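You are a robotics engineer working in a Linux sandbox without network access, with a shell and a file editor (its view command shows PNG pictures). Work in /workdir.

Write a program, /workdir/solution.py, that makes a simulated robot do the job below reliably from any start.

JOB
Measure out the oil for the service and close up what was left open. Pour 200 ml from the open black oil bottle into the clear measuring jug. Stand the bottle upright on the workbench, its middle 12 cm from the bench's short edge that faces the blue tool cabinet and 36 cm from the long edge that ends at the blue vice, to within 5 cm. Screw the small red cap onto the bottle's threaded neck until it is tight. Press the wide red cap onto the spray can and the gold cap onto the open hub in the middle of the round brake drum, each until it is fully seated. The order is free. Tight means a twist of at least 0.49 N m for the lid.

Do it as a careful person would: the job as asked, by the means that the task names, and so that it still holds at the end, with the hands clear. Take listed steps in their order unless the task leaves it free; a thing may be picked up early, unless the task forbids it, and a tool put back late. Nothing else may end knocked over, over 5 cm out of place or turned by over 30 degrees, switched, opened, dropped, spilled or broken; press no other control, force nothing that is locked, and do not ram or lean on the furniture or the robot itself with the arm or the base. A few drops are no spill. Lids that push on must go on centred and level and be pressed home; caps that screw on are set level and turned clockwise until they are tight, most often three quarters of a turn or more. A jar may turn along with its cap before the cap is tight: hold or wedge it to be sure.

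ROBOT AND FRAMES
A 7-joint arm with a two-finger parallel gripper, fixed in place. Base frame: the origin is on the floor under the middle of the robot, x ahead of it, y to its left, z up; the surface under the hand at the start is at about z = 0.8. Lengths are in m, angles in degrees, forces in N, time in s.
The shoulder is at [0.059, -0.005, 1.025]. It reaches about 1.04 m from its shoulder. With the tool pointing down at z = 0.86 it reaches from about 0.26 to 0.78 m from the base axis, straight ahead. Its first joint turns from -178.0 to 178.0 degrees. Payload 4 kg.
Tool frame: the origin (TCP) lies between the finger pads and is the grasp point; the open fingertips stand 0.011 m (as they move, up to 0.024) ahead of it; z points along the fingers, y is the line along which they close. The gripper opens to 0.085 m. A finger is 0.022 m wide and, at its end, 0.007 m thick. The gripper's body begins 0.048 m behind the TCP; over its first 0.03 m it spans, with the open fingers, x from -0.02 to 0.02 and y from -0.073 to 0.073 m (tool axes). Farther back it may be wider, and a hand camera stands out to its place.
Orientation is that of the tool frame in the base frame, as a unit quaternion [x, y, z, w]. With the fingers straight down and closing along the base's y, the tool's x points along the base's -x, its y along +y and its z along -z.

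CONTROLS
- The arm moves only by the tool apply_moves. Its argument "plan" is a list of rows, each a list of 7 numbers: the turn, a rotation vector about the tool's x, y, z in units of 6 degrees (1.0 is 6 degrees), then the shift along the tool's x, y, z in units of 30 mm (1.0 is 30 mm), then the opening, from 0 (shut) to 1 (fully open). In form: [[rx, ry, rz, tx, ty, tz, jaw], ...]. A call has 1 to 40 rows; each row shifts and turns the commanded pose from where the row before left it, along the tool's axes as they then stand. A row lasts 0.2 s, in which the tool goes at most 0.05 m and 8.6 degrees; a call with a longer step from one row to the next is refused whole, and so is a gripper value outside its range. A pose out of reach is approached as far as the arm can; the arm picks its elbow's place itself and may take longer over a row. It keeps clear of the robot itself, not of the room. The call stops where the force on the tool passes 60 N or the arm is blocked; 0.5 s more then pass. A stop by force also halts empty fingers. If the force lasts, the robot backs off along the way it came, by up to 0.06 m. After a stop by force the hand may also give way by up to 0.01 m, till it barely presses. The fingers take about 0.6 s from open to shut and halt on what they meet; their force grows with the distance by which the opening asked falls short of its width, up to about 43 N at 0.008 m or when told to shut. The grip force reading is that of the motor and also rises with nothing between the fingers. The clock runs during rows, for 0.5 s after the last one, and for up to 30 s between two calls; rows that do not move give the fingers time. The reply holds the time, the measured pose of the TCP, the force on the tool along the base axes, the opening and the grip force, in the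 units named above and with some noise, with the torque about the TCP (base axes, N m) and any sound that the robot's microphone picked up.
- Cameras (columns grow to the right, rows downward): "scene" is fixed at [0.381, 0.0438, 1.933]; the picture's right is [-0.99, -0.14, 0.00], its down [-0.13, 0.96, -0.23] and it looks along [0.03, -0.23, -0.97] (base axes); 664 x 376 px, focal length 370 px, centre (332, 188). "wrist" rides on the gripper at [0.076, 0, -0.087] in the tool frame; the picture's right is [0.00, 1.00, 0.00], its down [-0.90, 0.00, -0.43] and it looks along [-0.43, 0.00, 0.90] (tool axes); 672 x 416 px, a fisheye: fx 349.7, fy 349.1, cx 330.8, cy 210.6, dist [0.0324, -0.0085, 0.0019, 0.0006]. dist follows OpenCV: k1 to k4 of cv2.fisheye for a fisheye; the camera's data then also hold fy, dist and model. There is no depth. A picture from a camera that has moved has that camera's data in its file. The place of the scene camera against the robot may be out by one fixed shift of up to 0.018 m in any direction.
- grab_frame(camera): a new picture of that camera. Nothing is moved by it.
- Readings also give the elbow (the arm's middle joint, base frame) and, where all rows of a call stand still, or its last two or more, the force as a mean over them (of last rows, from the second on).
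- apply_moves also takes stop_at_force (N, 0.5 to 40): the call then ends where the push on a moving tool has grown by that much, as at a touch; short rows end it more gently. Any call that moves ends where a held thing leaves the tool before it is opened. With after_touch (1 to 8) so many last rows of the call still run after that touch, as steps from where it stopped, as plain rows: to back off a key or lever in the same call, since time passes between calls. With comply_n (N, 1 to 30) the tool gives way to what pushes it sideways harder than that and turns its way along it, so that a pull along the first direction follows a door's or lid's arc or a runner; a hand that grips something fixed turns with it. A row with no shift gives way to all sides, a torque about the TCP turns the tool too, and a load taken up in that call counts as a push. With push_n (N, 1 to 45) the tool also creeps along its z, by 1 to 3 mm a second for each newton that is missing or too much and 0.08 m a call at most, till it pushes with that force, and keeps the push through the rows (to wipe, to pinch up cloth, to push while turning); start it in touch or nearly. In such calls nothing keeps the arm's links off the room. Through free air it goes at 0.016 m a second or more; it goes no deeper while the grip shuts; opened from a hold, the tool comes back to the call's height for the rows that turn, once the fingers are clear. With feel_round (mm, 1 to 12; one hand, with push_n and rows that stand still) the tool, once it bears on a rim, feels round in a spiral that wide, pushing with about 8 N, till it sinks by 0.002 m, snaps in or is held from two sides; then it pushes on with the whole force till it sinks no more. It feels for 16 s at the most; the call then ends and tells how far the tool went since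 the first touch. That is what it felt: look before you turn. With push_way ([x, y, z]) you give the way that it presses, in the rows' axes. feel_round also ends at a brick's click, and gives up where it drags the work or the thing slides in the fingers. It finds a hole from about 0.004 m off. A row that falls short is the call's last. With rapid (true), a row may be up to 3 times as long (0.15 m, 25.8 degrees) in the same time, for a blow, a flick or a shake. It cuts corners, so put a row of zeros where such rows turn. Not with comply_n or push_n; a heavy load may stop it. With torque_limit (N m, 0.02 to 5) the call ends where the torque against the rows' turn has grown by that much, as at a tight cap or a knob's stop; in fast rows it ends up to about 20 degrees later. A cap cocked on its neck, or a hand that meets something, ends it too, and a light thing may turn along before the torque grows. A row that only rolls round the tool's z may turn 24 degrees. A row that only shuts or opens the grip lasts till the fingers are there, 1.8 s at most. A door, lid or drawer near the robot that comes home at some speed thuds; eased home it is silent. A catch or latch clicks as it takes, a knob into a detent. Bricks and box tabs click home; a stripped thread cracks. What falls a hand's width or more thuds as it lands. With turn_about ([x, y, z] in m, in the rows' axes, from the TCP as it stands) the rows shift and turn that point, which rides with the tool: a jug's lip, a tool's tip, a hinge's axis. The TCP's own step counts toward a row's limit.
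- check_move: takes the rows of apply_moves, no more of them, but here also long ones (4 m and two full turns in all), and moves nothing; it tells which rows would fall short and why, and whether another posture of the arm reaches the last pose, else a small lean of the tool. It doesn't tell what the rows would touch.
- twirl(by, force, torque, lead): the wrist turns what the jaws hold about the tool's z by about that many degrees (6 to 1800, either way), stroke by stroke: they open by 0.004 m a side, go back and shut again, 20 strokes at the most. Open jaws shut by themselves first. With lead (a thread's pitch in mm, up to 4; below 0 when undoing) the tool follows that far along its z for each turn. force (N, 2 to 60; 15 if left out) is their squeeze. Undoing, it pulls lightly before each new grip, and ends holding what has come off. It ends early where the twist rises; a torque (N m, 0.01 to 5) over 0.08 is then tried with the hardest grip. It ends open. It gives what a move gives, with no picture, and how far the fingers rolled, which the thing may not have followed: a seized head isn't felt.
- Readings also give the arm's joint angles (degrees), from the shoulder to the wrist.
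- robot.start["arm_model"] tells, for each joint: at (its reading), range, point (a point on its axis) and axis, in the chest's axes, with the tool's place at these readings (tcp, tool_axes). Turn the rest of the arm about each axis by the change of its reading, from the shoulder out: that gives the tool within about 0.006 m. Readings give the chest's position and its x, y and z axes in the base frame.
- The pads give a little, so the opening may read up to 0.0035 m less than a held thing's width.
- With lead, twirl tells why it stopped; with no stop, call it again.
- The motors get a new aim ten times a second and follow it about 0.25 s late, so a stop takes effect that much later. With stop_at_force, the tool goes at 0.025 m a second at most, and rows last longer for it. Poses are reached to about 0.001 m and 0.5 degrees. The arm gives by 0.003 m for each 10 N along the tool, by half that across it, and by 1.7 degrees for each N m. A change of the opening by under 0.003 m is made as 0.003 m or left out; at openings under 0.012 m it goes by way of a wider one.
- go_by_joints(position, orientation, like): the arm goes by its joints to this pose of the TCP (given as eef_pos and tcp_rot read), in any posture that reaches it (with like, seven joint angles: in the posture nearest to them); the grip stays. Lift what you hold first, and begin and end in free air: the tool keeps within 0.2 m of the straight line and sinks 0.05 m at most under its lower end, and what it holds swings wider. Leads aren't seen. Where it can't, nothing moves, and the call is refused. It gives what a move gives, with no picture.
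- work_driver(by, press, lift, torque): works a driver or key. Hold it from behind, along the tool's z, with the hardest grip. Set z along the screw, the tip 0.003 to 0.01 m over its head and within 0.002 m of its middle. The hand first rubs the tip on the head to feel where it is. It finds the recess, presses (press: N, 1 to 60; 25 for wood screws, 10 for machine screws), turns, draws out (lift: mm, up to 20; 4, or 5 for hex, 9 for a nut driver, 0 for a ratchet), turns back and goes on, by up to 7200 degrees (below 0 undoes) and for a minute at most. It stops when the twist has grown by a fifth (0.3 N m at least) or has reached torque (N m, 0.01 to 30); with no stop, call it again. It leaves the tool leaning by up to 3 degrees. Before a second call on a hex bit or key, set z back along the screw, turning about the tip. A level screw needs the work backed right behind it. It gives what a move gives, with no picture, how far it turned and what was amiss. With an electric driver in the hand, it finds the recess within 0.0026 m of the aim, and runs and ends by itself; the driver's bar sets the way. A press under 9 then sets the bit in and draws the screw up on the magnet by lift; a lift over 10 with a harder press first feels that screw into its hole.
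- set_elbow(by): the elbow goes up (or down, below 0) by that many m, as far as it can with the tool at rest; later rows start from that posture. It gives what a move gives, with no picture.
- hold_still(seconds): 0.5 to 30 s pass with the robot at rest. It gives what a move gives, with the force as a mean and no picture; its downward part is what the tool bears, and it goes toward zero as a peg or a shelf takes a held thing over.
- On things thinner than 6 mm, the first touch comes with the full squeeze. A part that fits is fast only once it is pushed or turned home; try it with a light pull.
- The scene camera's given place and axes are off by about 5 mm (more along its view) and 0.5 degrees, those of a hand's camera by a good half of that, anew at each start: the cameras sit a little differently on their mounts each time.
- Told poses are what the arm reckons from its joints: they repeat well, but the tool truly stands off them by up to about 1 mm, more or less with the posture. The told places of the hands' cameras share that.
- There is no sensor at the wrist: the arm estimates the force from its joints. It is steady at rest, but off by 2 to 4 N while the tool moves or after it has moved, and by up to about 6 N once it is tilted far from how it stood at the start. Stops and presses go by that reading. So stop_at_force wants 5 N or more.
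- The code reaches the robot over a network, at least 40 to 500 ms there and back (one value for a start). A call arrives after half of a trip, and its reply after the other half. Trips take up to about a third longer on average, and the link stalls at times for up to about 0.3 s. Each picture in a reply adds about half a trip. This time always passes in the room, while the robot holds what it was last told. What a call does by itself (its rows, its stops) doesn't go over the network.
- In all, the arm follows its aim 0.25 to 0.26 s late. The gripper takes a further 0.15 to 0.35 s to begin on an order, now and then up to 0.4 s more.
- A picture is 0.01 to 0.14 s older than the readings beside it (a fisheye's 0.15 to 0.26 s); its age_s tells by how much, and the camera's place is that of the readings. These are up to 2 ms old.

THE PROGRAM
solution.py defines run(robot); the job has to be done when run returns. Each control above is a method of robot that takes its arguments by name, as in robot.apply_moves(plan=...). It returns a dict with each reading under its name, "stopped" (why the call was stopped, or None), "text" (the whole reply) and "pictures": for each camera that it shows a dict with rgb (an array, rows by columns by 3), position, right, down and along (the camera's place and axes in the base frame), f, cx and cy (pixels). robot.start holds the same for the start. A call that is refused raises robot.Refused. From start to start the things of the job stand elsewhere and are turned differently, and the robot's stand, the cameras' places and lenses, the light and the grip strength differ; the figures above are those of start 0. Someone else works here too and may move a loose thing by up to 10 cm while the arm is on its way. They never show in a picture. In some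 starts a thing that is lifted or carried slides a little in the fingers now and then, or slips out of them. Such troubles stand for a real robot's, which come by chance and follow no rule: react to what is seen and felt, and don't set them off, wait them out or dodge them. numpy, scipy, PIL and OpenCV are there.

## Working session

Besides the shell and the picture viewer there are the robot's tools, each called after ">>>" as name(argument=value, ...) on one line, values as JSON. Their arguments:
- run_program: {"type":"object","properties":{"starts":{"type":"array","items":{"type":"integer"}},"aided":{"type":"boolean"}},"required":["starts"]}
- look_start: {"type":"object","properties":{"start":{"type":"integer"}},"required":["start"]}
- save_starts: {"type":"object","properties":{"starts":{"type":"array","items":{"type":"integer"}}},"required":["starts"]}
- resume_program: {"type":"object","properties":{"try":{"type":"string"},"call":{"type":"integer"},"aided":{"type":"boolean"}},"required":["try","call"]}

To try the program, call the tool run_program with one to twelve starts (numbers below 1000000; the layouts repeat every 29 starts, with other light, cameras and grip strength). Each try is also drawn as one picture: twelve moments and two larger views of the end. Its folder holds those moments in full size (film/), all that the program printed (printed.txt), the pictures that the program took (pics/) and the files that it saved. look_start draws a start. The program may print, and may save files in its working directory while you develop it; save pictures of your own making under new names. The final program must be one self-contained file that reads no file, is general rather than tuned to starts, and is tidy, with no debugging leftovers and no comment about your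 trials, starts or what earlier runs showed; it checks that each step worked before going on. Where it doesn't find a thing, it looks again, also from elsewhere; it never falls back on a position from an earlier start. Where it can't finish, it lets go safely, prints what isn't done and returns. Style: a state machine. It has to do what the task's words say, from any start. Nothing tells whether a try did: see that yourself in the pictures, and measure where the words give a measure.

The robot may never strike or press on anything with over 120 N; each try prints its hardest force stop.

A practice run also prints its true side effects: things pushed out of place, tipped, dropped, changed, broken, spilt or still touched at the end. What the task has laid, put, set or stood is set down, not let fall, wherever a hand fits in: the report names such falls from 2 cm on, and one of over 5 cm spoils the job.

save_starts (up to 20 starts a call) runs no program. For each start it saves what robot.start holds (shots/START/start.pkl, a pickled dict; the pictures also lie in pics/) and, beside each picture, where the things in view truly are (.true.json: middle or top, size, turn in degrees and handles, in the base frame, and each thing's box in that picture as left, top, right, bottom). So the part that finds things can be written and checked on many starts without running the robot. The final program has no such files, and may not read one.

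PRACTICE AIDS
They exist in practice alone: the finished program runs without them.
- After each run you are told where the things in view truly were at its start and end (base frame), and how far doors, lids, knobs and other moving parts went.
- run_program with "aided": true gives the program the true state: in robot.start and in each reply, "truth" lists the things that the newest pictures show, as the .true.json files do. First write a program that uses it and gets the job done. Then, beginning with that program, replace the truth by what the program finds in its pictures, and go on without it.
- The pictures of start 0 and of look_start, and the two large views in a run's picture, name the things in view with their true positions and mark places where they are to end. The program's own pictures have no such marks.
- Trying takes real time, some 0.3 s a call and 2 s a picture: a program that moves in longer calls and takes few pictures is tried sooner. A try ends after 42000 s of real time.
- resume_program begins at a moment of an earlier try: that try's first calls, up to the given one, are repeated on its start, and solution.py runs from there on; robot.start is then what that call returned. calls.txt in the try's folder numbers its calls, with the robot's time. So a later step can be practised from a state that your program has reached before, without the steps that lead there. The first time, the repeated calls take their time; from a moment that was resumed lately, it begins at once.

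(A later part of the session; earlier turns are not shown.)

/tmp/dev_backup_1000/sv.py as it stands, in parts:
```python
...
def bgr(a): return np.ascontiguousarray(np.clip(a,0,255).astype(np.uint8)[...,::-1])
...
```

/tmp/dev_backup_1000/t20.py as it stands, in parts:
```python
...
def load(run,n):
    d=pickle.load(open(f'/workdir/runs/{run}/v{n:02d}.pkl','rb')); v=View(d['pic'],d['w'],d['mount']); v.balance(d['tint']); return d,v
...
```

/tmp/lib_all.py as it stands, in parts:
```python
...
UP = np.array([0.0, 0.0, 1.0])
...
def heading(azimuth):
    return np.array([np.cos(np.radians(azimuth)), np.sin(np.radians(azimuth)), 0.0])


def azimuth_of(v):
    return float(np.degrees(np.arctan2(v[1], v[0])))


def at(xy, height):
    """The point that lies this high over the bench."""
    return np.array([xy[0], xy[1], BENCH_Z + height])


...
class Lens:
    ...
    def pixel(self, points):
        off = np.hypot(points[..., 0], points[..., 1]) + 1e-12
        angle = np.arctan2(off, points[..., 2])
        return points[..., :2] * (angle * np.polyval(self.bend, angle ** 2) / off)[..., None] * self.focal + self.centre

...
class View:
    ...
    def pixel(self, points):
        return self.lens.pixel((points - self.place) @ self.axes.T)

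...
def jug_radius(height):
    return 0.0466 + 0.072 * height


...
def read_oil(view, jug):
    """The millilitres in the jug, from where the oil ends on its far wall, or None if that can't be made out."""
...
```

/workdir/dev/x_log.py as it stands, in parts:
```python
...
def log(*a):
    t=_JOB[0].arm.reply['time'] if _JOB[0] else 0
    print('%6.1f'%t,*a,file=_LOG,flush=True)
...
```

```bash
cd /workdir; sed -n 380,720p dev/p6_job.py; cat dev/x_log.py dev/x_nopour.py dev/build.sh
```

```text
        self.watch_load("bottle")
        hanging = chain(arm.pose, eye.held["bottle"])
        if slant(hanging) > 4:
            raise Trouble("the bottle hangs askew")
        tight = self.tighten(snug, vice[1])
        self.hold("bottle", chain(undo(arm.pose), hanging))
        arm.trace([(path[12][0], arm.rot), *path[12:]], 0.012, 4)
        self.watch_load("bottle")
        self.set_down("bottle", standing(undo(eye.held["bottle"]), back[0], facing(arm.rot)))
        arm.withdraw(0.08)
        if not tight:
            raise Trouble("the small cap did not come tight")
        return self.check_bottle

    def check_bottle(self):
        if apart(self.eye.look_at("bottle")[0], self.goal()) > 0.038:
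            raise Trouble("the bottle is not at its place")
        self.todo.remove("small cap")
        return self.choose

    # States: the oil

    def take_bottle(self):
        jug = self.eye.place_of("jug")
        bottle = self.eye.look_at("bottle")
        poses, prices = self.goal_poses()
        grips, costs = [], []
        for pitch in (12, 20, 28, 36):
            grip = side_grip(0, pitch)
            load = as_load("bottle", undo(grip))
            onward = self.arm.price(ways_down(poses, grip), prices, skip=("bottle", "bench"), load=load, laden=range(3))
            if "oil" in self.todo:
                onward += self.arm.price(ways_to_pour(jug, grip)[0], skip=("bottle",), load=load, wanted=0.02)
            grips += [grip, side_grip(180, pitch)]
            costs += [onward + abs(pitch - 22) / 40] * 2
        if self.price_of_taking("bottle", bottle, grips, costs, 0.02) == np.inf and self.moves["bottle"] < 3:
            poses = [(bottle[0] + share * (self.goal() - bottle[0]), bottle[1] @ turn(UP, yaw))
                     for share in (0.4, 1) for yaw in range(-90, 91, 30)]
            self.shift("bottle", poses, [self.price_of_taking("bottle", pose, grips, costs, 0.02) for pose in poses])
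            return self.take_bottle
        self.take("bottle", grips, costs, SIDE_HOLD, 0.02)
        return self.measure if "oil" in self.todo else self.stand_bottle

    def measure(self):
        """With the bottle upright in the hand, finds the jug and reads how much oil is in it."""
        arm, eye = self.arm, self.eye
        grip, jug = undo(eye.held["bottle"]), eye.place_of("jug")
        paths, costs = [], []
        for azimuth in AROUND:
            for height in (0.05, 0.11, 0.17):
                for column in (125, 537):
                    p, rot = standing(grip, at(jug, height), azimuth)
                    paths.append([eye.sighting(jug + 0.04 * UP, rot, (column, 215), p[2])])
                    costs.append(10 * height + 5 * eye.blocked(paths[-1][0], jug + 0.02 * UP, ("jug",)))
        arm.reach(paths, costs, grip[1][2], least=0.02, wanted=0.05)
        view = self.watch_load("bottle")
        moved = eye.spot("jug", view)
        if moved is None:
            raise Trouble("the jug is not where it was")
        if moved > 0.03:
            return self.measure
        oil = read_oil(view, eye.place_of("jug"))
        if oil is None:
            raise Trouble("the oil's level can't be made out")
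        self.gauge.see(oil)
        if oil > OIL_WANTED - 7:
            print("The jug holds %.0f ml." % oil)
            self.todo.remove("oil")
            self.duty = "bottle"
            return self.stand_bottle
        return self.aim if self.fit_to_pour() else self.stand_bottle

    def aim(self):
        """Brings the lip over the jug, short of the tilt at which oil runs, and looks whether all is still in place."""
        arm, eye = self.arm, self.eye
        grip, jug = undo(eye.held["bottle"]), eye.place_of("jug")
        paths, choices = ways_to_pour(jug, grip)
        self.spout = (jug, *choices[arm.reach(paths, upright=grip[1][2], wanted=0.02)])
        self.watch_load("bottle")
        if self.fit_to_pour():
            self.tip(DRY_TILT)
            moved = eye.spot("jug", self.watch_load("bottle"))
            if self.fit_to_pour() and (moved or 0) < 0.012:
                return self.pour
            self.tip(0)
        self.count("aim", 6, "the bottle does not come to hang right over the jug")
        return self.measure

    def pour(self):
        """Tips the bottle step by step, and meters the oil by how the load lightens while the arm is at rest."""
        arm, gauge = self.arm, self.gauge
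        before = gauge.poured(0, 0)
        target, steps = OIL_WANTED - 0.05 * (OIL_WANTED - before), 0
        try:
            while (missing := target - gauge.poured(self.tilt(), 1.4)) > 0 and len(gauge.rest) < 25 and steps < 20:
                was, wanted = self.tilt(), gauge.tilt_for(min(150, missing + 45))
                if steps == 0 or (len(gauge.rest) >= 3 and wanted > was + 0.7):
                    gauge.end_rest()
                    self.tip(wanted)
                    gauge.advance(was, arm.reply["time"] - 0.5)
                    steps += 1
                weight = arm.wait(0.7)[2]
                gauge.advance(self.tilt(), arm.reply["time"] - 0.35)
                gauge.weigh(weight)
        finally:
            gauge.end_rest()
            gauge.advance(self.tilt(), arm.reply["time"] + 0.7)
            if arm.grips():
                self.tip(0)
        if missing > 0 and gauge.poured(0, 0) < before + 3:
            raise Trouble("no more oil comes")
        return self.measure

    def stand_bottle(self):
        self.put_down("bottle", *self.goal_poses())
        if "oil" not in self.todo:
            self.todo.remove("bottle")
        return self.choose

    # Places and ways

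    def goal(self):
        return self.eye.corner[0] + self.eye.corner[1] @ GOAL_FROM_CORNER

    def goal_poses(self):
        """Poses of the bottle at and close around its goal, with their costs."""
        choices = [(offset, yaw) for offset in [np.zeros(3), *circle(0.022, 6)] for yaw in AROUND[::2]]
        return ([(self.goal() + offset, self.eye.corner[1] @ turn(UP, yaw)) for offset, yaw in choices],
                [40 * np.linalg.norm(offset) for offset, _ in choices])

    def spare_poses(self, name):
        """Poses at free places, with their costs. Failing better, a cap may lie there with its top to the robot."""
        choices = [(place, tilt, yaw) for place in self.eye.free_places() for yaw in AROUND[1::2]
                   for tilt in ((0, 90) if name in CAPS else (0,))]
        return ([resting(name, place, tilt, azimuth_of(-place) + yaw) for place, tilt, yaw in choices],
                [tilt / 90 * (5 + abs(yaw) / 60) for _, tilt, yaw in choices])

    def ways_onto(self, seat, grip):
        """Paths that bring the cap onto its seat, each beginning where the seat is in view."""
        cap, paths = CAPS[self.duty], []
        for azimuth in AROUND:
            home = standing(grip, at(seat, cap.home), azimuth_of(seat) + azimuth)
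            over = raised(home, cap.rim - cap.home + 0.03)
            look = self.eye.sighting(at(seat, cap.rim), home[1], (331, 130), over[0][2] + 0.04)
            turns = [rolled(home, by) for by in range(50, 301, 50)] if self.duty == "small cap" else []
            paths.append([look, over, home] + turns)
        return paths

    def price_of_taking(self, name, pose, grips, costs, back=0.0):
        return self.arm.price(ways_to_take(name, pose, grips, back), costs, skip=(name, "bench"))

    # Steps that the states share

    def take(self, name, grips, costs, hold, back=0.0, lift=0.05):
        """Grips a thing in the best of several ways (the tool's poses about its foot), lifts it and tells which."""
        arm, eye = self.arm, self.eye
        tilt = tilt_of(eye.things[name])
        for _ in range(4):
            index = arm.reach(ways_to_take(name, eye.things[name], grips, back), costs, skip=(name, "bench"))
            view = eye.snap()
            moved = eye.spot(name, view)
            if moved is None:
                eye.look_at(name)
            elif not eye.follow_others(name, view) and moved < 0.008:
                break
        else:
            raise Trouble("the %s does not stay in place" % name)
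        if tilt_of(eye.things[name]) != tilt:
            raise Trouble("the %s has turned over" % name)
        over, _, before, tool, _ = ways_to_take(name, eye.things[name], [grips[index]], back)[0]
        arm.trace([over])
        eye.handled.add(name)
        if arm.touch(before, 10) or (back and arm.touch(tool, 10)):
            raise Trouble("the hand met something on its way to the %s" % name)
        arm.grip(hold.ask)
        p, rot = chain(undo(arm.pose), eye.things[name])
        self.hold(name, (p - (p + rot @ (grips[index][0][2] * UP))[1] * LEVEL[1], rot))
        self.check_hold(name, hold)
        arm.trace([raised(arm.pose, lift)], 0.015)
        self.check_hold(name, hold)
        return index

    def shift_can(self, name, grips, costs):
        """Sets the spray can a little aside, if that makes room for the hand at a cap. Tells whether it did."""
        eye = self.eye
        if self.moves["can"] > 2 or "wide cap" in self.seated or apart(eye.place_of("can"), eye.place_of(name)) > 0.2:
            return False
        can = eye.look_at("can")
        if not self.moves["can"]:
            self.can_stood = can[0]
        poses, prices = [(self.can_stood + offset, LEVEL) for offset in circle(0.04, 12)], []
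        for pose in poses:
            eye.note("can", pose)
            prices.append(self.price_of_taking(name, eye.things[name], grips, costs))
        eye.note("can", can)
        if min(prices) < np.inf:
            self.shift("can", poses, prices)
        return min(prices) < np.inf

    def shift(self, name, poses, costs):
        """Takes a thing from above, carries it low over the bench and stands it at the best of several poses."""
        arm, start = self.arm, self.eye.things[name]
        if min(costs) == np.inf:
            raise Trouble("there is no better place for the %s" % name)
        leans = (25, 35, 50) if name == "can" else (0, 20, 35)
        grips = [top_grip(name, azimuth, lean) for lean in leans for azimuth in AROUND]
        self.moves[name] += 1
        self.take(name, grips, np.repeat(leans, len(AROUND)) / 100, HOLDS[name], lift=0.018)
        grip, paths, prices = undo(self.eye.held[name]), [], []
        now = chain(raised(arm.pose, -0.018), self.eye.held[name])
        if apart(now[0], start[0]) > 0.01:
            raise Trouble("the %s was moved" % name)
        for pose, cost in zip(poses, costs):
            for lift in (0.018, 0.05, 0.1, 0.18):
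                way = [raised(step, lift) for step in (now, *line(now, pose, count=6))] + [pose, raised(pose, 0.07)]
                paths.append([chain(step, grip) for step in way])
                prices.append(cost + 15 * lift + 3 * apart(now[0], pose[0]) + angle_between(now[1], pose[1]) / 300)
        options = arm.options(paths, prices, ("bench",), here=True, wanted=0.02, least=0.004)
        if not options:
            raise Trouble("no way found to set the %s aside" % name)
        *way, down, clear = paths[options[0][1]]
        arm.trace(way, 0.015, 5)
        self.set_down(name, down)
        arm.trace([clear], 0.02)

    def count(self, move, most, complaint):
        """Keeps a move from being repeated without end."""
        self.moves[move] += 1
        if self.moves[move] > most:
            raise Trouble(complaint)

    def check_hold(self, name, hold):
        if not self.arm.grips() or abs(self.arm.width - hold.width) > 0.005:
            raise Trouble("the fingers don't hold the %s" % name)

    def hold(self, name, pose):
        self.eye.forget(name)
        self.eye.held = {name: pose}
        self.arm.load = as_load(name, pose)

    def let_go(self):
        self.arm.grip(OPEN)
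        self.eye.held, self.arm.load = {}, NO_BALLS

    def watch_load(self, name):
        """Looks whether the load has slid in the fingers. Gives the view, with the load masked out."""
        view = self.eye.snap()
        if not self.arm.grips():
            raise Trouble("the %s has left the fingers" % name)
        self.hold(name, self.eye.refit_load(name, view))
        return self.eye.past_load(view)

    def put_down(self, name, poses, costs):
        """Carries the load to the best of several poses, sets it down there and takes the hand away."""
        arm, eye = self.arm, self.eye
        for _ in range(3):
            before = eye.held[name]
            index = arm.reach(ways_down(poses, undo(before)), costs, None if name in CAPS else before[1][:, 2],
                              skip=("bench",), laden=range(3))
            if name in CAPS:
                break
            if not eye.follow_others(name, self.watch_load(name)) and angle_between(before[1], eye.held[name][1]) < 3:
                break
        path = ways_down([poses[index]], undo(eye.held[name]))[0]
        self.set_down(name, path[2])
        arm.trace([backed(arm.pose, 0.02), path[-1]], 0.02)

    def set_down(self, name, down):
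        """Lowers the load until the bench bears it, and lets go."""
        arm = self.arm
        arm.trace([raised(down, 0.018)], 0.02)
        if not arm.touch(raised(down, -0.015), 7):
            raise Trouble("the %s does not come to stand" % name)
        pose = chain(arm.pose, self.eye.held[name])
        self.eye.note(name, resting(name, middle_of(name, pose), tilt_of(pose), azimuth_of(pose[1][:, 1]) - 90))
        self.let_go()

    def fit_to_pour(self):
        """Whether the fingers are still well on the bottle's flat sides."""
        place = undo(self.eye.held["bottle"])[0]
        return abs(place[0]) < 0.036 and place[2] < SIDE_HOLD.low + 0.016 and self.arm.width > SIDE_HOLD.width - 0.002

    def tilt(self):
        return slant(chain(self.arm.pose, self.eye.held["bottle"]))

    def tip(self, end):
        """Tips the bottle to this tilt, along the way that keeps its lip over the jug."""
        start, grip = self.tilt(), undo(self.eye.held["bottle"])
        tilts = np.linspace(start, end, 2 + int(abs(end - start) / 5))[1:]
        self.arm.trace([chain(tipped(*self.spout, tilt), grip) for tilt in tilts], 0.045, 8)

    def twist(self, by, **options):
        """Turns the tool clockwise about the vertical and gives the torque against that."""
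        self.arm.follow([(self.arm.p, turn(UP, -by) @ self.arm.rot)], 0.004, 0.51 * abs(by), **options)
        return self.arm.reply["torque"][2]

    def tighten(self, snug, vice_axes):
        """Bears down on the bottle, its foot against the vice, and turns its cap. Tells whether that came tight.

        The torque's reading errs anew after every move, so means are compared: in free air, and under load.
        """
        arm, free = self.arm, self.arm.pose
        toward, along, _ = vice_axes.T
        slack = []
        for _ in range(3):
            self.twist(-6)
            slack += [self.twist(2) for _ in range(3)]
        arm.trace([raised((snug[0] - 0.006 * toward, snug[1]), 0.008), raised(snug, 0.004)], 0.004)
        push = float(np.clip(0.55 * arm.reply["grasp_force"], 14, 22))
        arm.press(push, 8)
        cap, lean = arm.p - 0.016 * UP, turn(along, -4)
        arm.follow([(cap + lean @ (arm.p - cap) + 0.002 * toward - 0.004 * along, lean @ arm.rot)], 0.004, 2, push_n=push)
        readings, most = [], 0.0
        while len(readings) < 20 and most < TIGHT_TORQUE + 0.22:
            readings.append(self.twist(2, push_n=push) - np.mean(slack))
            most = max(most, sum(readings[-5:]) / 5)
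        upright = leaning(facing(arm.rot), 0)
        arm.withdraw(0.012)
        arm.trace([(free[0], upright)], 0.006, 2)
        return most > TIGHT_TORQUE + 0.09


def run(robot):
    Job(robot).run()


# ---- dev logging (not part of the final program)
import os, pickle, sys, time
_LOG=open('log.txt','w'); _N=[0]; _TRUTH=[None]; _JOB=[None]; _T0=time.time()
def log(*a):
    t=_JOB[0].arm.reply['time'] if _JOB[0] else 0
    print('%6.1f'%t,*a,file=_LOG,flush=True)
def _key(t):
    n=t['name']
    if n=='lid': return 'small cap' if max(t['size'])<0.055 else 'wide cap'
    return {'grease cap':'gold cap','motor oil bottle':'bottle','measuring jug':'jug','penetrating oil can':'can','brake drum':'drum','mower cylinder head':'head'}.get(n)
_SEEN={}; TORQUE=True
def _true(name):
    t=(_TRUTH[0] or {}).get(name)
    if t is None: return None
    c=np.array(t['centre'])
    return c-0.015*heading(t['yaw']) if name=='jug' else c
def _mid(name,pose): return pose[0]+pose[1][:,2]*{'bottle':.1115,'small cap':.011,'wide cap':.023,'gold cap':.015,'can':.081}.get(name,0)
class _Robot:
    def __init__(s,r): s.r=r; s.start=r.start; s.Refused=r.Refused; s.n=0
    def __getattr__(s,k):
        f=getattr(s.r,k)
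        def g(**kw):
            s.n+=1
            try: r=f(**kw)
            except s.r.Refused as e: log('   REFUSED',k,str(e)[:150]); raise
            extra=[l for l in r['text'].split('\n') if l.split(':')[0].strip() not in ('time','eef_pos','tcp_rot','force','torque','gripper_width','grasp_force','joint angles','elbow','chest position','chest axes','mean force','',"joints allow a turn about the tool's z of",'stops so far') and k!='grab_frame']
            opt={a:b for a,b in kw.items() if a in('push_n','feel_round','stop_at_force')}
            roll=k=='apply_moves' and sys._getframe(4).f_code.co_name=='twist'
            if r.get('stopped') or any('heard' in l for l in extra) or ('push_n' in opt and not roll):
                log('   #%d'%s.n,k,opt,r['eef_pos'],'F',r['force'],'w',r['gripper_width'],'|'.join(extra)[:200])
            if r.get('truth'):
                _TRUTH[0]={_key(t):t for t in r['truth'] if _key(t)}
                for n,t in _TRUTH[0].items():
                    held=_JOB[0] and (n in _JOB[0].eye.held or (n=='small cap' and n in _JOB[0].seated))
                    if n in _SEEN and not held and not _SEEN[n][2] and np.linalg.norm(np.array(t['centre'])-_SEEN[n][0])>0.004: log('   MOVED',n,_SEEN[n][0],'(t=%.1f)'%_SEEN[n][1],'->',t['centre'],'yaw',t['yaw'],'tilt',t['tilt'])
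                    _SEEN[n]=(t['centre'],_JOB[0].arm.reply['time'],held)
            if TORQUE and roll:
                T=_TRUTH[0] or {}; rel='rel %.1f yaw %.1f tilt %s'%(wrapped(T['small cap']['yaw']-T['bottle']['yaw'],180),T['bottle']['yaw'],T['bottle']['tilt']) if 'small cap' in T and 'bottle' in T else ''
                log('      roll',round(kw['plan'][0][2]*6,1),'az %.1f'%facing(Rotation.from_quat(r['tcp_rot']).as_matrix()),'T',r['torque'],'F',r['force'],r['eef_pos'],rel)
            s.last=r
            return r
        return g
def _snap(self,_f=Eye.snap):
    v=_f(self); r=self.robot.last; _N[0]+=1; who=sys._getframe(1).f_code.co_name
    pickle.dump({'pic':r['pictures']['wrist'],'p':self.arm.p,'R':self.arm.rot,'w':self.arm.width,'truth':_TRUTH[0] if r.get('truth') else None,'mount':self.mount,'tint':self.tint,'things':dict(self.things),'held':dict(self.held),'who':who,'corner':self.corner},open('v%02d.pkl'%_N[0],'wb'))
    return v
Eye.snap=_snap
_Q=[]
def best_fit(*a,_f=best_fit,**k):
    r=_f(*a,**k); _Q.append(r[1]); return r
def _spot(self,name,*views,_f=Eye.spot):
    _Q.clear(); r=_f(self,name,*views); t=_true(name); P=self.things[name]
    log('  v%02d spot'%_N[0],name,'moved',None if r is None else round(r*1e3,1),'q',np.round(_Q[:5],2),'tilt',tilt_of(P),*(('err',(1e3*(_mid(name,P)-t)[:2]).round(1),'true tilt',_TRUTH[0][name]['tilt']) if t is not None else (P[0].round(4),)))
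    return r
Eye.spot=_spot
def _survey(self,names,*a,_f=Eye.survey):
    r=_f(self,names,*a); log('  v%02d survey'%_N[0],{n:self.things[n][0][:2].round(3).tolist() if n in self.things else None for n in names},'missed',r); return r
Eye.survey=_survey
def _refit(self,name,view,_f=Eye.refit_load):
    b=self.held[name]; a=_f(self,name,view); t=(_TRUTH[0] or {}).get(name); W=chain(self.arm.pose,a)
    log('  v%02d refit'%_N[0],name,'same' if a is b else (1e3*(_mid(name,a)-_mid(name,b))).round(1),round(angle_between(a[1],b[1]),1),'w',self.arm.width,*(('err',(1e3*(np.array(t['centre'])-_mid(name,W))).round(1),'tilt',t['tilt'],'model %.1f'%np.degrees(np.arccos(min(1,W[1][2,2])))) if t else ()))
    return a
Eye.refit_load=_refit
def _follow(self,poses,*a,_f=Arm.follow,**k):
    r=_f(self,poses,*a,**k)
    if not r and not self.reply['stopped']: log('   SHORT',(1e3*(self.p-poses[-1][0])).round(1),round(angle_between(self.rot,poses[-1][1]),1),self.reply['joint angles'],self.reply['text'][-200:].replace('\n','|'))
    return r
Arm.follow=_follow
def read_oil(*a,_f=read_oil):
    r=_f(*a); log('  v%02d OIL'%_N[0],r); return r
def _weigh(self,n,_f=Gauge.weigh):
    _f(self,n); j=_JOB[0]; t=np.degrees(np.arccos(np.clip(j.arm.rot[2]@j.eye.held['bottle'][1][:,2],-1,1))); w=self.weights(); T=(_TRUTH[0] or {}).get('bottle',{})
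    log('      weigh tilt %.2f F %.3f'%(t,n),'n',len(self.rest),'poured %.1f ahead %.1f left %.0f sd %.0f'%(self.poured(t,0),self.poured(t,1.4),w@self.left,np.sqrt(w@self.left**2-(w@self.left)**2)),'true tilt',T.get('tilt'),'real %.0f'%(time.time()-_T0))
Gauge.weigh=_weigh
def _wrap(name,show=False):
    f=getattr(Job,name)
    def g(self,*a,**k):
        if not show: log('#%d'%self.robot.n,name,self.duty,'(real %.0f)'%(time.time()-_T0))
        try: r=f(self,*a,**k)
        except Trouble as e:
            if not show: log('TROUBLE',e)
            raise
        if show: log('    ',name,[x for x in a if isinstance(x,(int,float,str))],'->',r if r is not None else '','w',self.arm.width,self.arm.reply['grasp_force'],'z',self.arm.p[2],'lean %.0f'%np.degrees(np.arccos(-np.clip(self.arm.rot[2,2],-1,1))))
        return r
    g.__name__=name; setattr(Job,name,g)
for _n in 'survey choose take_cap fetch_cap set_cap press_cap check_cap take_bottle measure aim pour stand_bottle run_down wedge check_bottle recover finish shift put_down'.split():
    if hasattr(Job,_n): _wrap(_n)
for _n in 'tighten take set_down'.split(): _wrap(_n,True)
SKIP=()
def run(robot):
    job=_JOB[0]=Job(_Robot(robot))
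    if 'pour' in SKIP:
        global read_oil
        _r=read_oil
        read_oil=lambda *a:(_r(*a),200.)[1]
    for d in SKIP:
        if d in job.todo: job.todo.remove(d)
    try: job.run()
    finally: log('end: calls',job.robot.n,'real %.0f s'%(time.time()-_T0),'cpu %.0f'%time.process_time(),'todo',job.todo,'failures',dict(job.failures))
SKIP=('pour',)
#!/bin/bash
# usage: build.sh [extra files]  -> /workdir/solution.py
cd /workdir/dev && cat p[0-9]_*.py "$@" > ../solution.py && python3 -m py_compile ../solution.py
```

```bash
cd /workdir/dev; cat t31.py; echo ------; cat t32.py; echo -----; cat t20.py | head -40; echo ----; cat show.py; grep -h "OIL\|spot jug" ../runs/035_start*/log.txt | head -60
```

```text
from t20 import *
import re
ims=[]
for s in (4,8,15,21):
    run='035_start%d'%s
    for l in open(f'/workdir/runs/{run}/log.txt'):
        m=re.search(r'v(\d+) OIL (\S+)',l)
        if m and float(m[2])>0:
            d,v=load(run,int(m[1])); jug=best_fit(SHAPES['jug'],[v],[d['things']['jug']],level_spread(0.006))[0][0]
            c=v.pixel(jug+0.04*UP); k=2.6
            A=np.array([[k,0,220-k*c[0]],[0,k,220-k*c[1]]]); im=cv2.warpAffine(bgr(v.rgb),A,(440,440),flags=cv2.INTER_CUBIC)
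            for ml,col in ((150,(255,0,0)),(200,(0,255,0)),(250,(0,0,255))):
                h=optimize.brentq(lambda h:jug_millilitres(h)-ml,0,0.1)
                for u in v.pixel(jug+ring(jug_radius(h),h,24)): cv2.circle(im,tuple(np.int32(A@[*u,1]).tolist()),1,col,-1)
            cv2.putText(im,'%d v%s %.0f'%(s,m[1],float(m[2])),(4,16),0,0.6,(0,255,255),2); ims.append(im)
while len(ims)%3: ims.append(ims[0]*0)
cv2.imwrite('v.png',np.vstack([np.hstack(ims[i:i+3]) for i in range(0,len(ims),3)]))
------
from t20 import *
ims=[]
for s,n in ((4,24),(8,35),(15,30),(21,27)):
    d,v=load('035_start%d'%s,n); P,q=best_fit(SHAPES['jug'],[v],[d['things']['jug']],level_spread(0.006)); jug=P[0]
    t=d['truth']['jug']; T=at(np.array(t['centre'])-0.015*heading(t['yaw']),0)
    c=v.pixel(jug+0.07*UP); k=2.8
    A=np.array([[k,0,330-k*c[0]],[0,k,330-k*c[1]]]); im=cv2.warpAffine(bgr(v.rgb),A,(660,660),flags=cv2.INTER_CUBIC)
    for J,col in ((jug,(0,255,0)),(T,(0,0,255))):
        pts=SHAPES['jug'].outline(v,(J,LEVEL))[0][::2]
        for u in v.pixel(pts+J): cv2.circle(im,tuple(np.int32(A@[*u,1]).tolist()),1,col,-1)
    w=unit((jug-v.place)*[1,1,0]); print(s,'err along view %.1f across %.1f'%(1e3*(jug-T)@w,1e3*np.cross(w,jug-T)[2]),'dist %.3f'%np.linalg.norm(jug-v.place),'elev %.0f'%np.degrees(np.arcsin((v.place-jug)[2]/np.linalg.norm(jug-v.place))),'mount',(d['mount']*1e3).round(1),t)
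    ims.append(im)
cv2.imwrite('v.png',np.vstack([np.hstack(ims[i:i+2]) for i in range(0,len(ims),2)]))
-----
from sv import *
def load(run,n):
    d=pickle.load(open(f'/workdir/runs/{run}/v{n:02d}.pkl','rb')); v=View(d['pic'],d['w'],d['mount']); v.balance(d['tint']); return d,v
if __name__=='__main__':
    ims=[]
    for run,n in (('028_start33',9),('028_start2',9),('028_start8',12),('028_start2',12),('028_start8',21),('028_start8',18)):
        d,v=load(run,n); (name,pose),=d['held'].items(); W=chain((d['p'],d['R']),pose)
        pts,nm,ct,sn=SHAPES[name].outline(v,W); uv=v.pixel(pts@W[1].T+W[0]); im=bgr(v.rgb)
        for u,s in zip(uv,sn): cv2.circle(im,tuple(np.int32(u)),1,(0,255,0) if s else (255,0,255),-1)
        ims.append(im)
    cv2.imwrite('v.png',np.vstack([np.hstack(ims[i:i+2]) for i in (0,2,4)]))
----
from t20 import *
ims=[]
for a in sys.argv[1:]:
    run,n=a.split(':'); d,v=load(run,int(n)); im=bgr(v.rgb)
    cv2.putText(im,a,(4,16),0,0.5,(0,255,255),1); ims.append(im)
while len(ims)%2: ims.append(ims[0]*0)
cv2.imwrite('v.png',np.vstack([np.hstack(ims[i:i+2]) for i in range(0,len(ims),2)]))
 181.1   v21 spot jug moved 1.4 q [0.41 0.41 0.21 0.18 0.18] tilt 0 err [-1.1  0.1] true tilt 0
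 181.1   v21 OIL 0.0
 189.2   v23 spot jug moved 1.5 q [0.62 0.62 0.13 0.1  0.11] tilt 0 err [-2.4  0.7] true tilt 0
 236.6   v24 spot jug moved 2.8 q [0.4  0.41 0.19 0.19 0.2 ] tilt 0 err [-0.8 -1.6] true tilt 0
 236.6   v24 OIL 184.10050998583213
 245.5   v26 spot jug moved 2.5 q [0.58 0.26 0.15 0.13 0.16] tilt 0 err [-2.2  0.4] true tilt 0
 260.6   v27 spot jug moved 2.7 q [0.37 0.38 0.19 0.15 0.13] tilt 0 err [-1.1 -2.1] true tilt 0
 260.6   v27 OIL 187.07939504848585
 268.7   v29 spot jug moved 3.1 q [0.65 0.17 0.14 0.1  0.13] tilt 0 err [-2.9  0.5] true tilt 0
 283.7   v30 spot jug moved 3.2 q [0.37 0.37 0.21 0.19 0.16] tilt 0 err [-0.8 -2. ] true tilt 0
 283.7   v30 OIL 200.52803217144415
 222.6   v21 spot jug moved 1.3 q [0.4  0.4  0.23 0.16 0.13] tilt 0 err [2.1 1.2] true tilt 0
 222.6   v21 OIL 0.0
 235.7   v23 spot jug moved 1.2 q [0.53 0.52 0.15 0.14 0.12] tilt 0 err [ 2.1 -0. ] true tilt 0
 278.2   v24 spot jug moved 4.3 q [0.39 0.39 0.33 0.13 0.19] tilt 0 err [ 2.7 -4.3] true tilt 0
 278.2   v24 OIL 172.22017995772683
 289.5   v26 spot jug moved 3.8 q [0.5  0.5  0.16 0.12 0.12] tilt 0 err [ 0.7 -1.1] true tilt 0
 307.7   v27 spot jug moved 4.3 q [0.41 0.41 0.27 0.35 0.13] tilt 0 err [ 3.  -4.7] true tilt 0
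 307.7   v27 OIL 196.03720972371602
 175.2   v18 spot jug moved 2.9 q [0.43 0.42 0.25 0.1  0.15] tilt 0 err [ 0.1 -1.2] true tilt 0
 175.2   v18 OIL 0.0
 186.5   v20 spot jug moved 1.1 q [0.47 0.46 0.07 0.11 0.13] tilt 0 err [ 0.9 -1.9] true tilt 0
 231.9   v21 spot jug moved 4.2 q [0.53 0.53 0.26 0.09 0.27] tilt 0 err [-1.3  1.7] true tilt 0
 231.9   v21 OIL 155.97652226385782
 243.5   v23 spot jug moved 1.4 q [0.64 0.64 0.12 0.14 0.12] tilt 0 err [-0.   1.3] true tilt 0
 264.4   v24 spot jug moved 1.4 q [0.47 0.48 0.12 0.2  0.12] tilt 0 err [-1.3  1.8] true tilt 0
 264.4   v24 OIL 223.10157693357965
 166.7   v21 spot jug moved 3.2 q [0.39 0.39 0.25 0.2  0.15] tilt 0 err [-0.3 -1.2] true tilt 0
 166.7   v21 OIL 0.0
 182.6   v23 spot jug moved 0.4 q [0.53 0.54 0.1  0.1  0.09] tilt 0 err [-0.  -1.5] true tilt 0
 192.2   v24 spot jug moved 0.9 q [0.38 0.38 0.29 0.17 0.14] tilt 0 err [ 0.8 -1.3] true tilt 0
 192.2   v24 OIL 0.0
 256.0   v29 spot jug moved 7.2 q [0.4  0.4  0.23 0.15 0.1 ] tilt 0 err [3.3 5.5] true tilt 0
 256.0   v29 OIL 0.0
 264.3   v31 spot jug moved 4.7 q [0.49 0.47 0.1  0.12 0.14] tilt 0 err [1.3 1.2] true tilt 0
 307.3   v32 spot jug moved 3.7 q [0.47 0.48 0.2  0.11 0.17] tilt 0 err [2.9 4.5] true tilt 0
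 307.3   v32 OIL 151.5648407352573
 316.3   v34 spot jug moved 3.9 q [0.48 0.3  0.12 0.1  0.1 ] tilt 0 err [1.2 1.1] true tilt 0
 349.9   v35 spot jug moved 3.9 q [0.44 0.44 0.11 0.18 0.21] tilt 0 err [2.9 4.5] true tilt 0
 349.9   v35 OIL 202.02673992602743
```

```bash
cd /workdir/dev; cat sv.py | head -30; python3 t32.py; ls ../runs/035_start8/ ../runs/035_start8/pics | head -80
```

```text
from lib import *
from mont import mont
import os
loadlib(globals(),['x_truth.py'])
def survey(run):
    i=int(run.split('start')[1]); D=pickle.load(open(f'/workdir/runs/{run}/data.pkl','rb'))
    vs=[View(d['pic']) for d in D]
    m=find_mount(vs); return i,vs,m
def bgr(a): return np.ascontiguousarray(np.clip(a,0,255).astype(np.uint8)[...,::-1])
RUNS=['008_start0']+['010_start%d'%k for k in (1,2,6,8,15,17,21,23)]+['024_start%d'%k for k in (119,123,127,132,134,141,142,144)]
_old=survey
def survey(run):
    f=f'/tmp/mount_{run}.npy'; i=int(run.split('start')[1]); D=pickle.load(open(f'/workdir/runs/{run}/data.pkl','rb'))
    vs=[View(d['pic']) for d in D]
    if not os.path.exists(f): np.save(f,find_mount(vs))
    m=np.load(f); [v.correct(m) for v in vs]; t=bench_tint(vs); [v.balance(t) for v in vs]
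    return i,vs,m
def over(v,shape,pose,size=330,k=None,c=None):
    pts,nm,ct,sn=shape.outline(v,pose); pts=pts[sn]; uv=v.pixel(pts@pose[1].T+pose[0])
    if c is None:
        al=v.pixel(np.concatenate(shape.parts+shape.rims)@pose[1].T+pose[0]); c=(al.min(0)+al.max(0))/2; k=size/(np.ptp(al,axis=0).max()*1.25)
    A=np.array([[k,0,size/2-k*c[0]],[0,k,size/2-k*c[1]]])
    im=cv2.warpAffine(bgr(v.rgb),A,(size,size),flags=cv2.INTER_CUBIC)
    for u in uv: cv2.circle(im,tuple(np.int32(np.round((A@[*u,1])*16))),14,(0,255,0),-1,cv2.LINE_AA,4)
    return im
def close(run,names,mount=None):
    D=[pickle.load(open(f'/workdir/runs/{run}/{n}.pkl','rb')) for n in names]
    return [View(d['pic'],d.get('w',0.085),np.zeros(6) if mount is None else mount) for d in D]
4 err along view 2.2 across 0.0 dist 0.398 elev 48 mount [ 1.9  1.9  0.7 -5.1  4.   1.2] {'name': 'measuring jug', 'centre': [0.357, 0.444, 0.872], 'size': [0.173, 0.12, 0.145], 'yaw': 167.0, 'tilt': 0, 'foot_top_z': [0.8, 0.945], 'handles': [[0.278, 0.461, 0.88]]}
8 err along view 5.1 across -1.6 dist 0.405 elev 43 mount [ 2.6  0.7  5.4  3.2 -0.   5.5] {'name': 'measuring jug', 'centre': [0.388, 0.72, 0.872], 'size': [0.173, 0.12, 0.145], 'yaw': 0.0, 'tilt': 0, 'foot_top_z': [0.8, 0.945], 'handles': [[0.468, 0.72, 0.88]]}
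15 err along view 0.8 across -2.0 dist 0.412 elev 46 mount [ 3.2  1.  -4.6  1.4 -0.7  0.3] {'name': 'measuring jug', 'centre': [0.506, -0.592, 0.872], 'size': [0.173, 0.12, 0.145], 'yaw': 31.0, 'tilt': 0, 'foot_top_z': [0.8, 0.945], 'handles': [[0.575, -0.55, 0.88]]}
21 err along view 5.4 across 1.6 dist 0.429 elev 41 mount [ 0.3 -0.2  4.8  1.1 -1.9  0.2] {'name': 'measuring jug', 'centre': [0.712, -0.056, 0.872], 'size': [0.173, 0.12, 0.145], 'yaw': 16.0, 'tilt': 0, 'foot_top_z': [0.8, 0.945], 'handles': [[0.789, -0.033, 0.88]]}
../runs/035_start8/:
calls.txt
film
film.png
log.txt
pics
printed.txt
solution.py
v01.pkl
v02.pkl
v03.pkl
v04.pkl
v05.pkl
v06.pkl
v07.pkl
v08.pkl
v09.pkl
v10.pkl
v11.pkl
v12.pkl
v13.pkl
v14.pkl
v15.pkl
v16.pkl
v17.pkl
v18.pkl
v19.pkl
v20.pkl
v21.pkl
v22.pkl
v23.pkl
v24.pkl
v25.pkl
v26.pkl
v27.pkl
v28.pkl
v29.pkl
v30.pkl
v31.pkl
v32.pkl
v33.pkl
v34.pkl
v35.pkl
v36.pkl
v37.pkl
v38.pkl
v39.pkl
v40.pkl
v41.pkl
v42.pkl
v43.pkl
v44.pkl
v45.pkl
v46.pkl
v47.pkl
v48.pkl
v49.pkl
v50.pkl
v51.pkl
v52.pkl
v53.pkl
v54.pkl
v55.pkl
v56.pkl
v57.pkl
v58.pkl
v59.pkl
v60.pkl
v61.pkl
v62.pkl
v63.pkl
v64.pkl
v65.pkl
v66.pkl
v67.pkl
v68.pkl
v69.pkl
v70.pkl
v71.pkl
v72.pkl
```

View /workdir/dev/v.png

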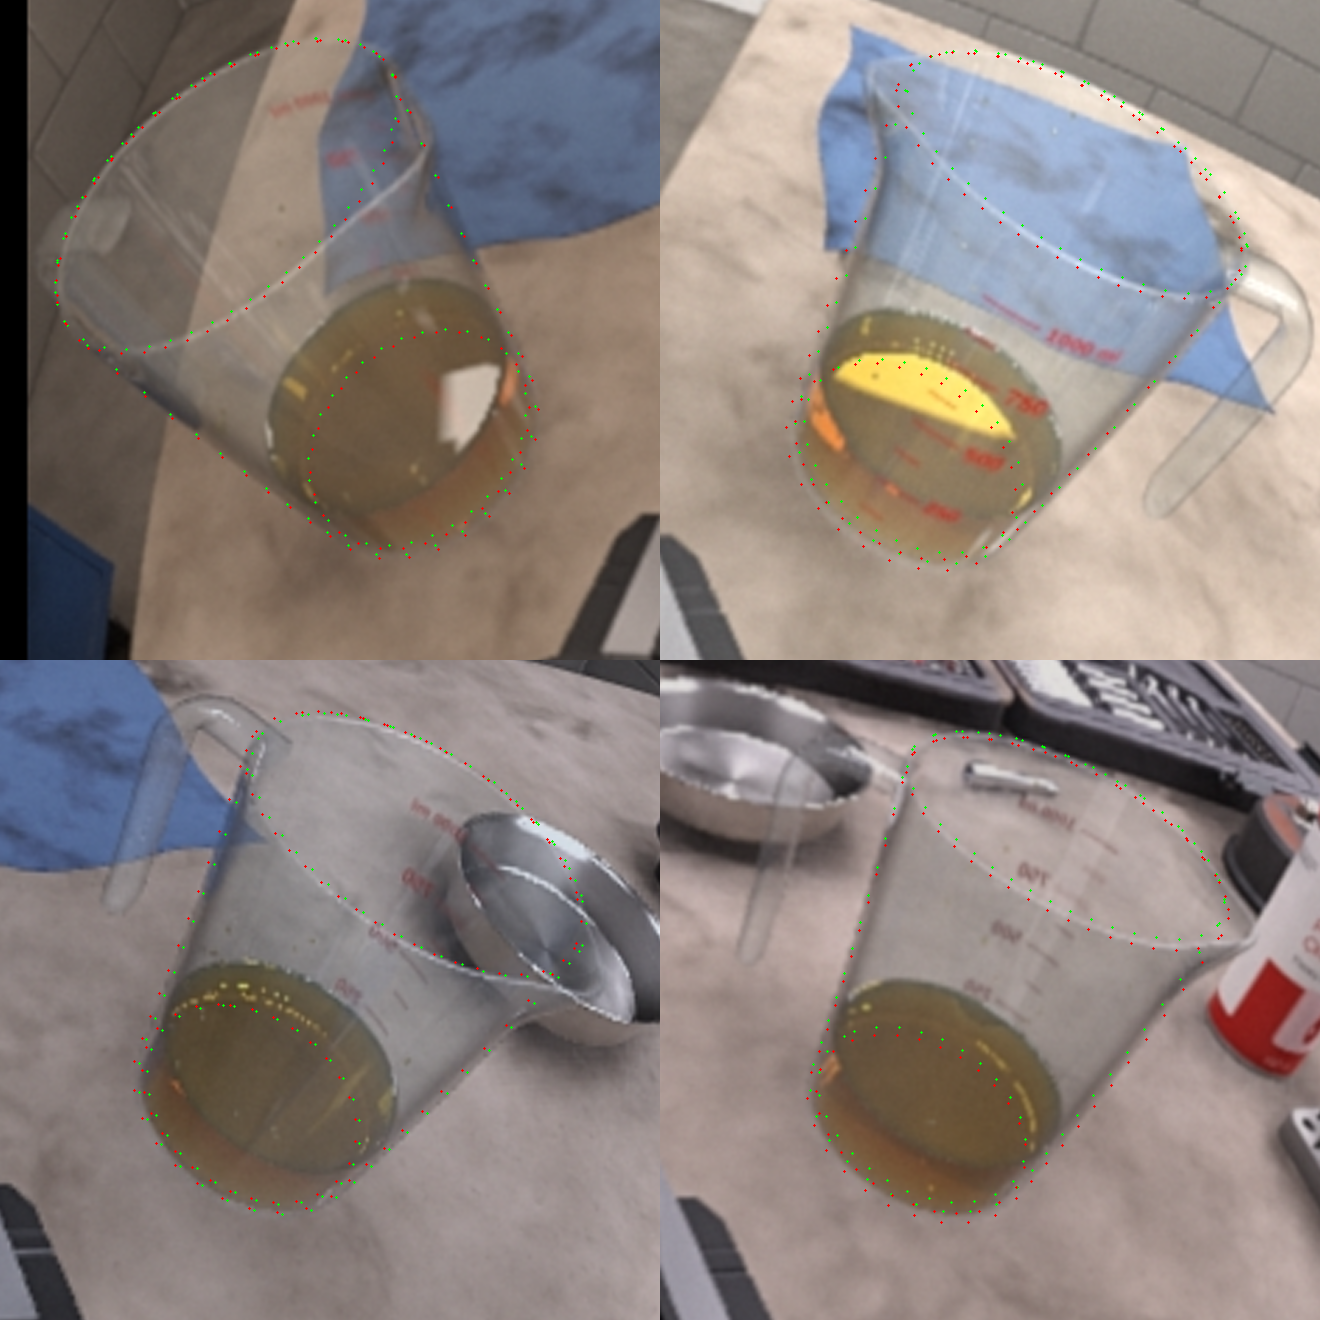

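```bash
cd /workdir/dev; cat > t33.py <<'E'
from t20 import *
import re
def oil_views():
    for s in (4,8,15,21):
        run='035_start%d'%s
        for l in open(f'/workdir/runs/{run}/log.txt'):
            m=re.search(r'v(\d+) OIL (\S+)',l)
            if m and float(m[2])>0:
                d,v=load(run,int(m[1])); t=d['truth']['jug']
                yield s,int(m[1]),float(m[2]),d,v,at(np.array(t['centre'])-0.015*heading(t['yaw']),0),t['yaw']
if __name__=='__main__':
    rows=[]
    for s,n,ml,d,v,T,yaw in oil_views():
        az=azimuth_of(T-v.place); hs=np.arange(0.06,-0.015,-0.0003)
        ims=[]
        for base in (az,az+180):
            ways=np.array([heading(base+a) for a in np.arange(-80,80.1,0.5)])
            uv=v.pixel(T+jug_radius(hs)[:,None,None]*ways+hs[:,None,None]*UP)
            im=bgr(cv2.remap(v.rgb,uv.astype(np.float32),None,cv2.INTER_CUBIC))
            for h,c in ((0.0031,(255,0,0)),(0.0208,(0,0,255)),(0.03095,(0,255,0)),(0.0376,(0,0,255))):
                y=int(round((0.06-h)/0.0003)); im[y,::16]=c; im[y,1::16]=c
            ims.append(im)
        im=np.hstack(ims); cv2.putText(im,'%d v%d %.0f true-pos %.0f'%(s,n,ml,read_oil(v,T)),(4,16),0,0.5,(0,255,255),1); rows.append(im)
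    while len(rows)%2: rows.append(rows[0]*0)
    cv2.imwrite('v.png',np.vstack([np.hstack(rows[i:i+2]) for i in range(0,len(rows),2)]))
E
python3 t33.py
```

```text
(no output)
```

View /workdir/dev/v.png

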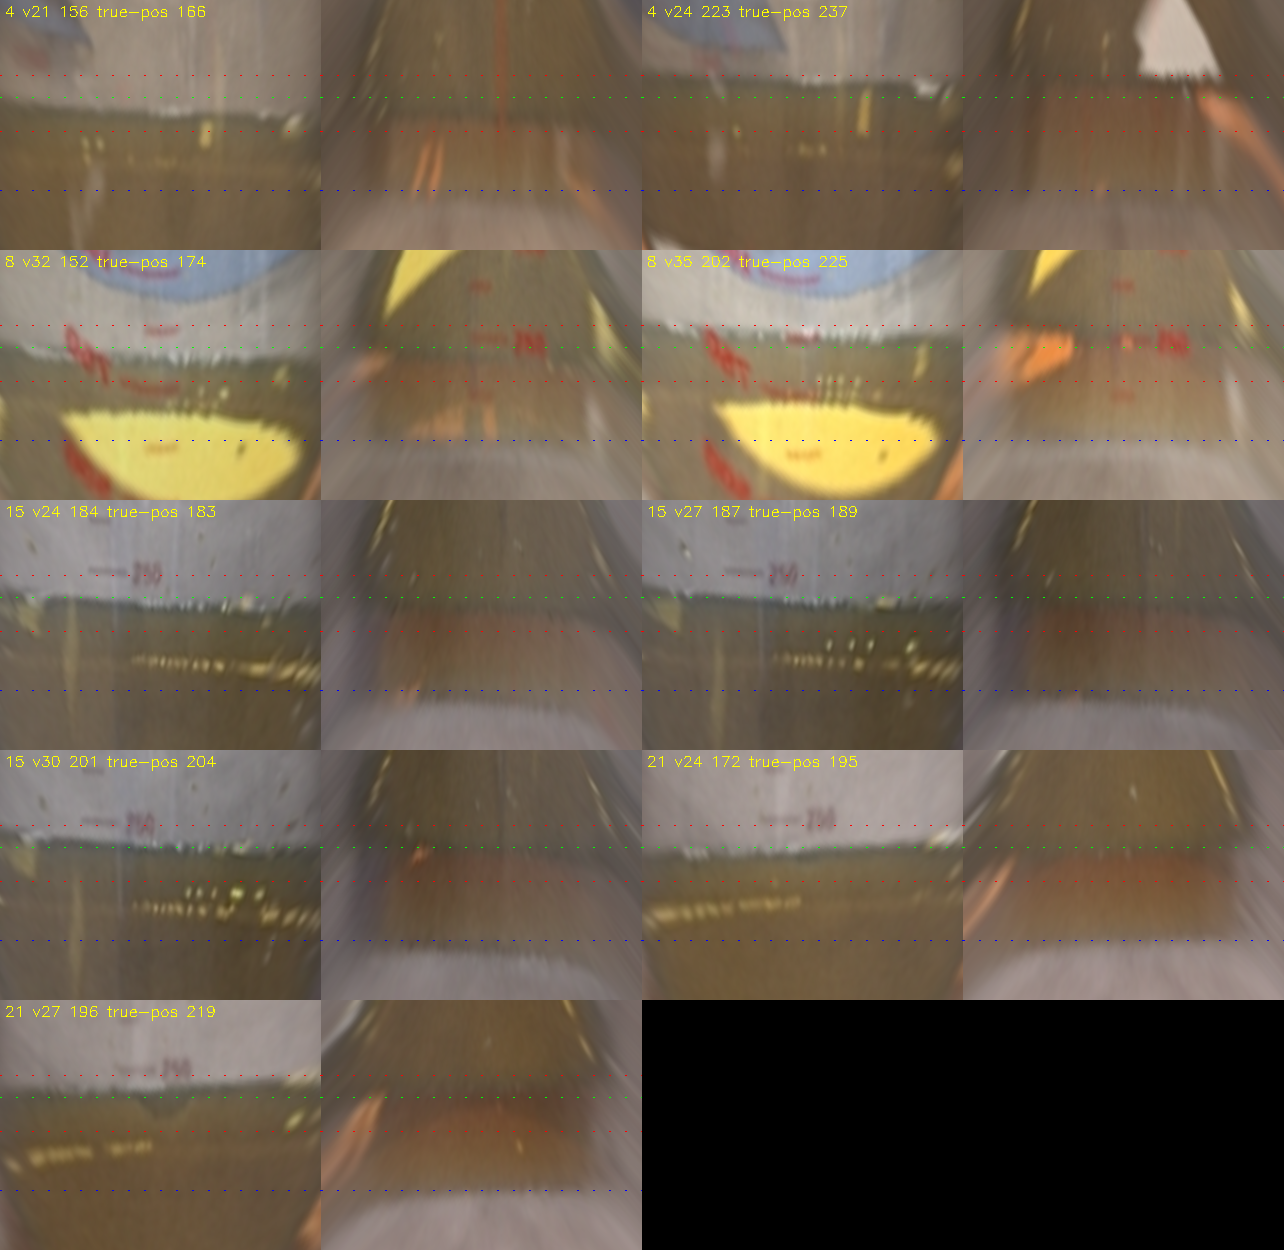

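```bash
cd /workdir/dev; python3 show.py 035_start4:23 035_start15:26 035_start21:26 035_start8:34
```

```text
(no output)
```

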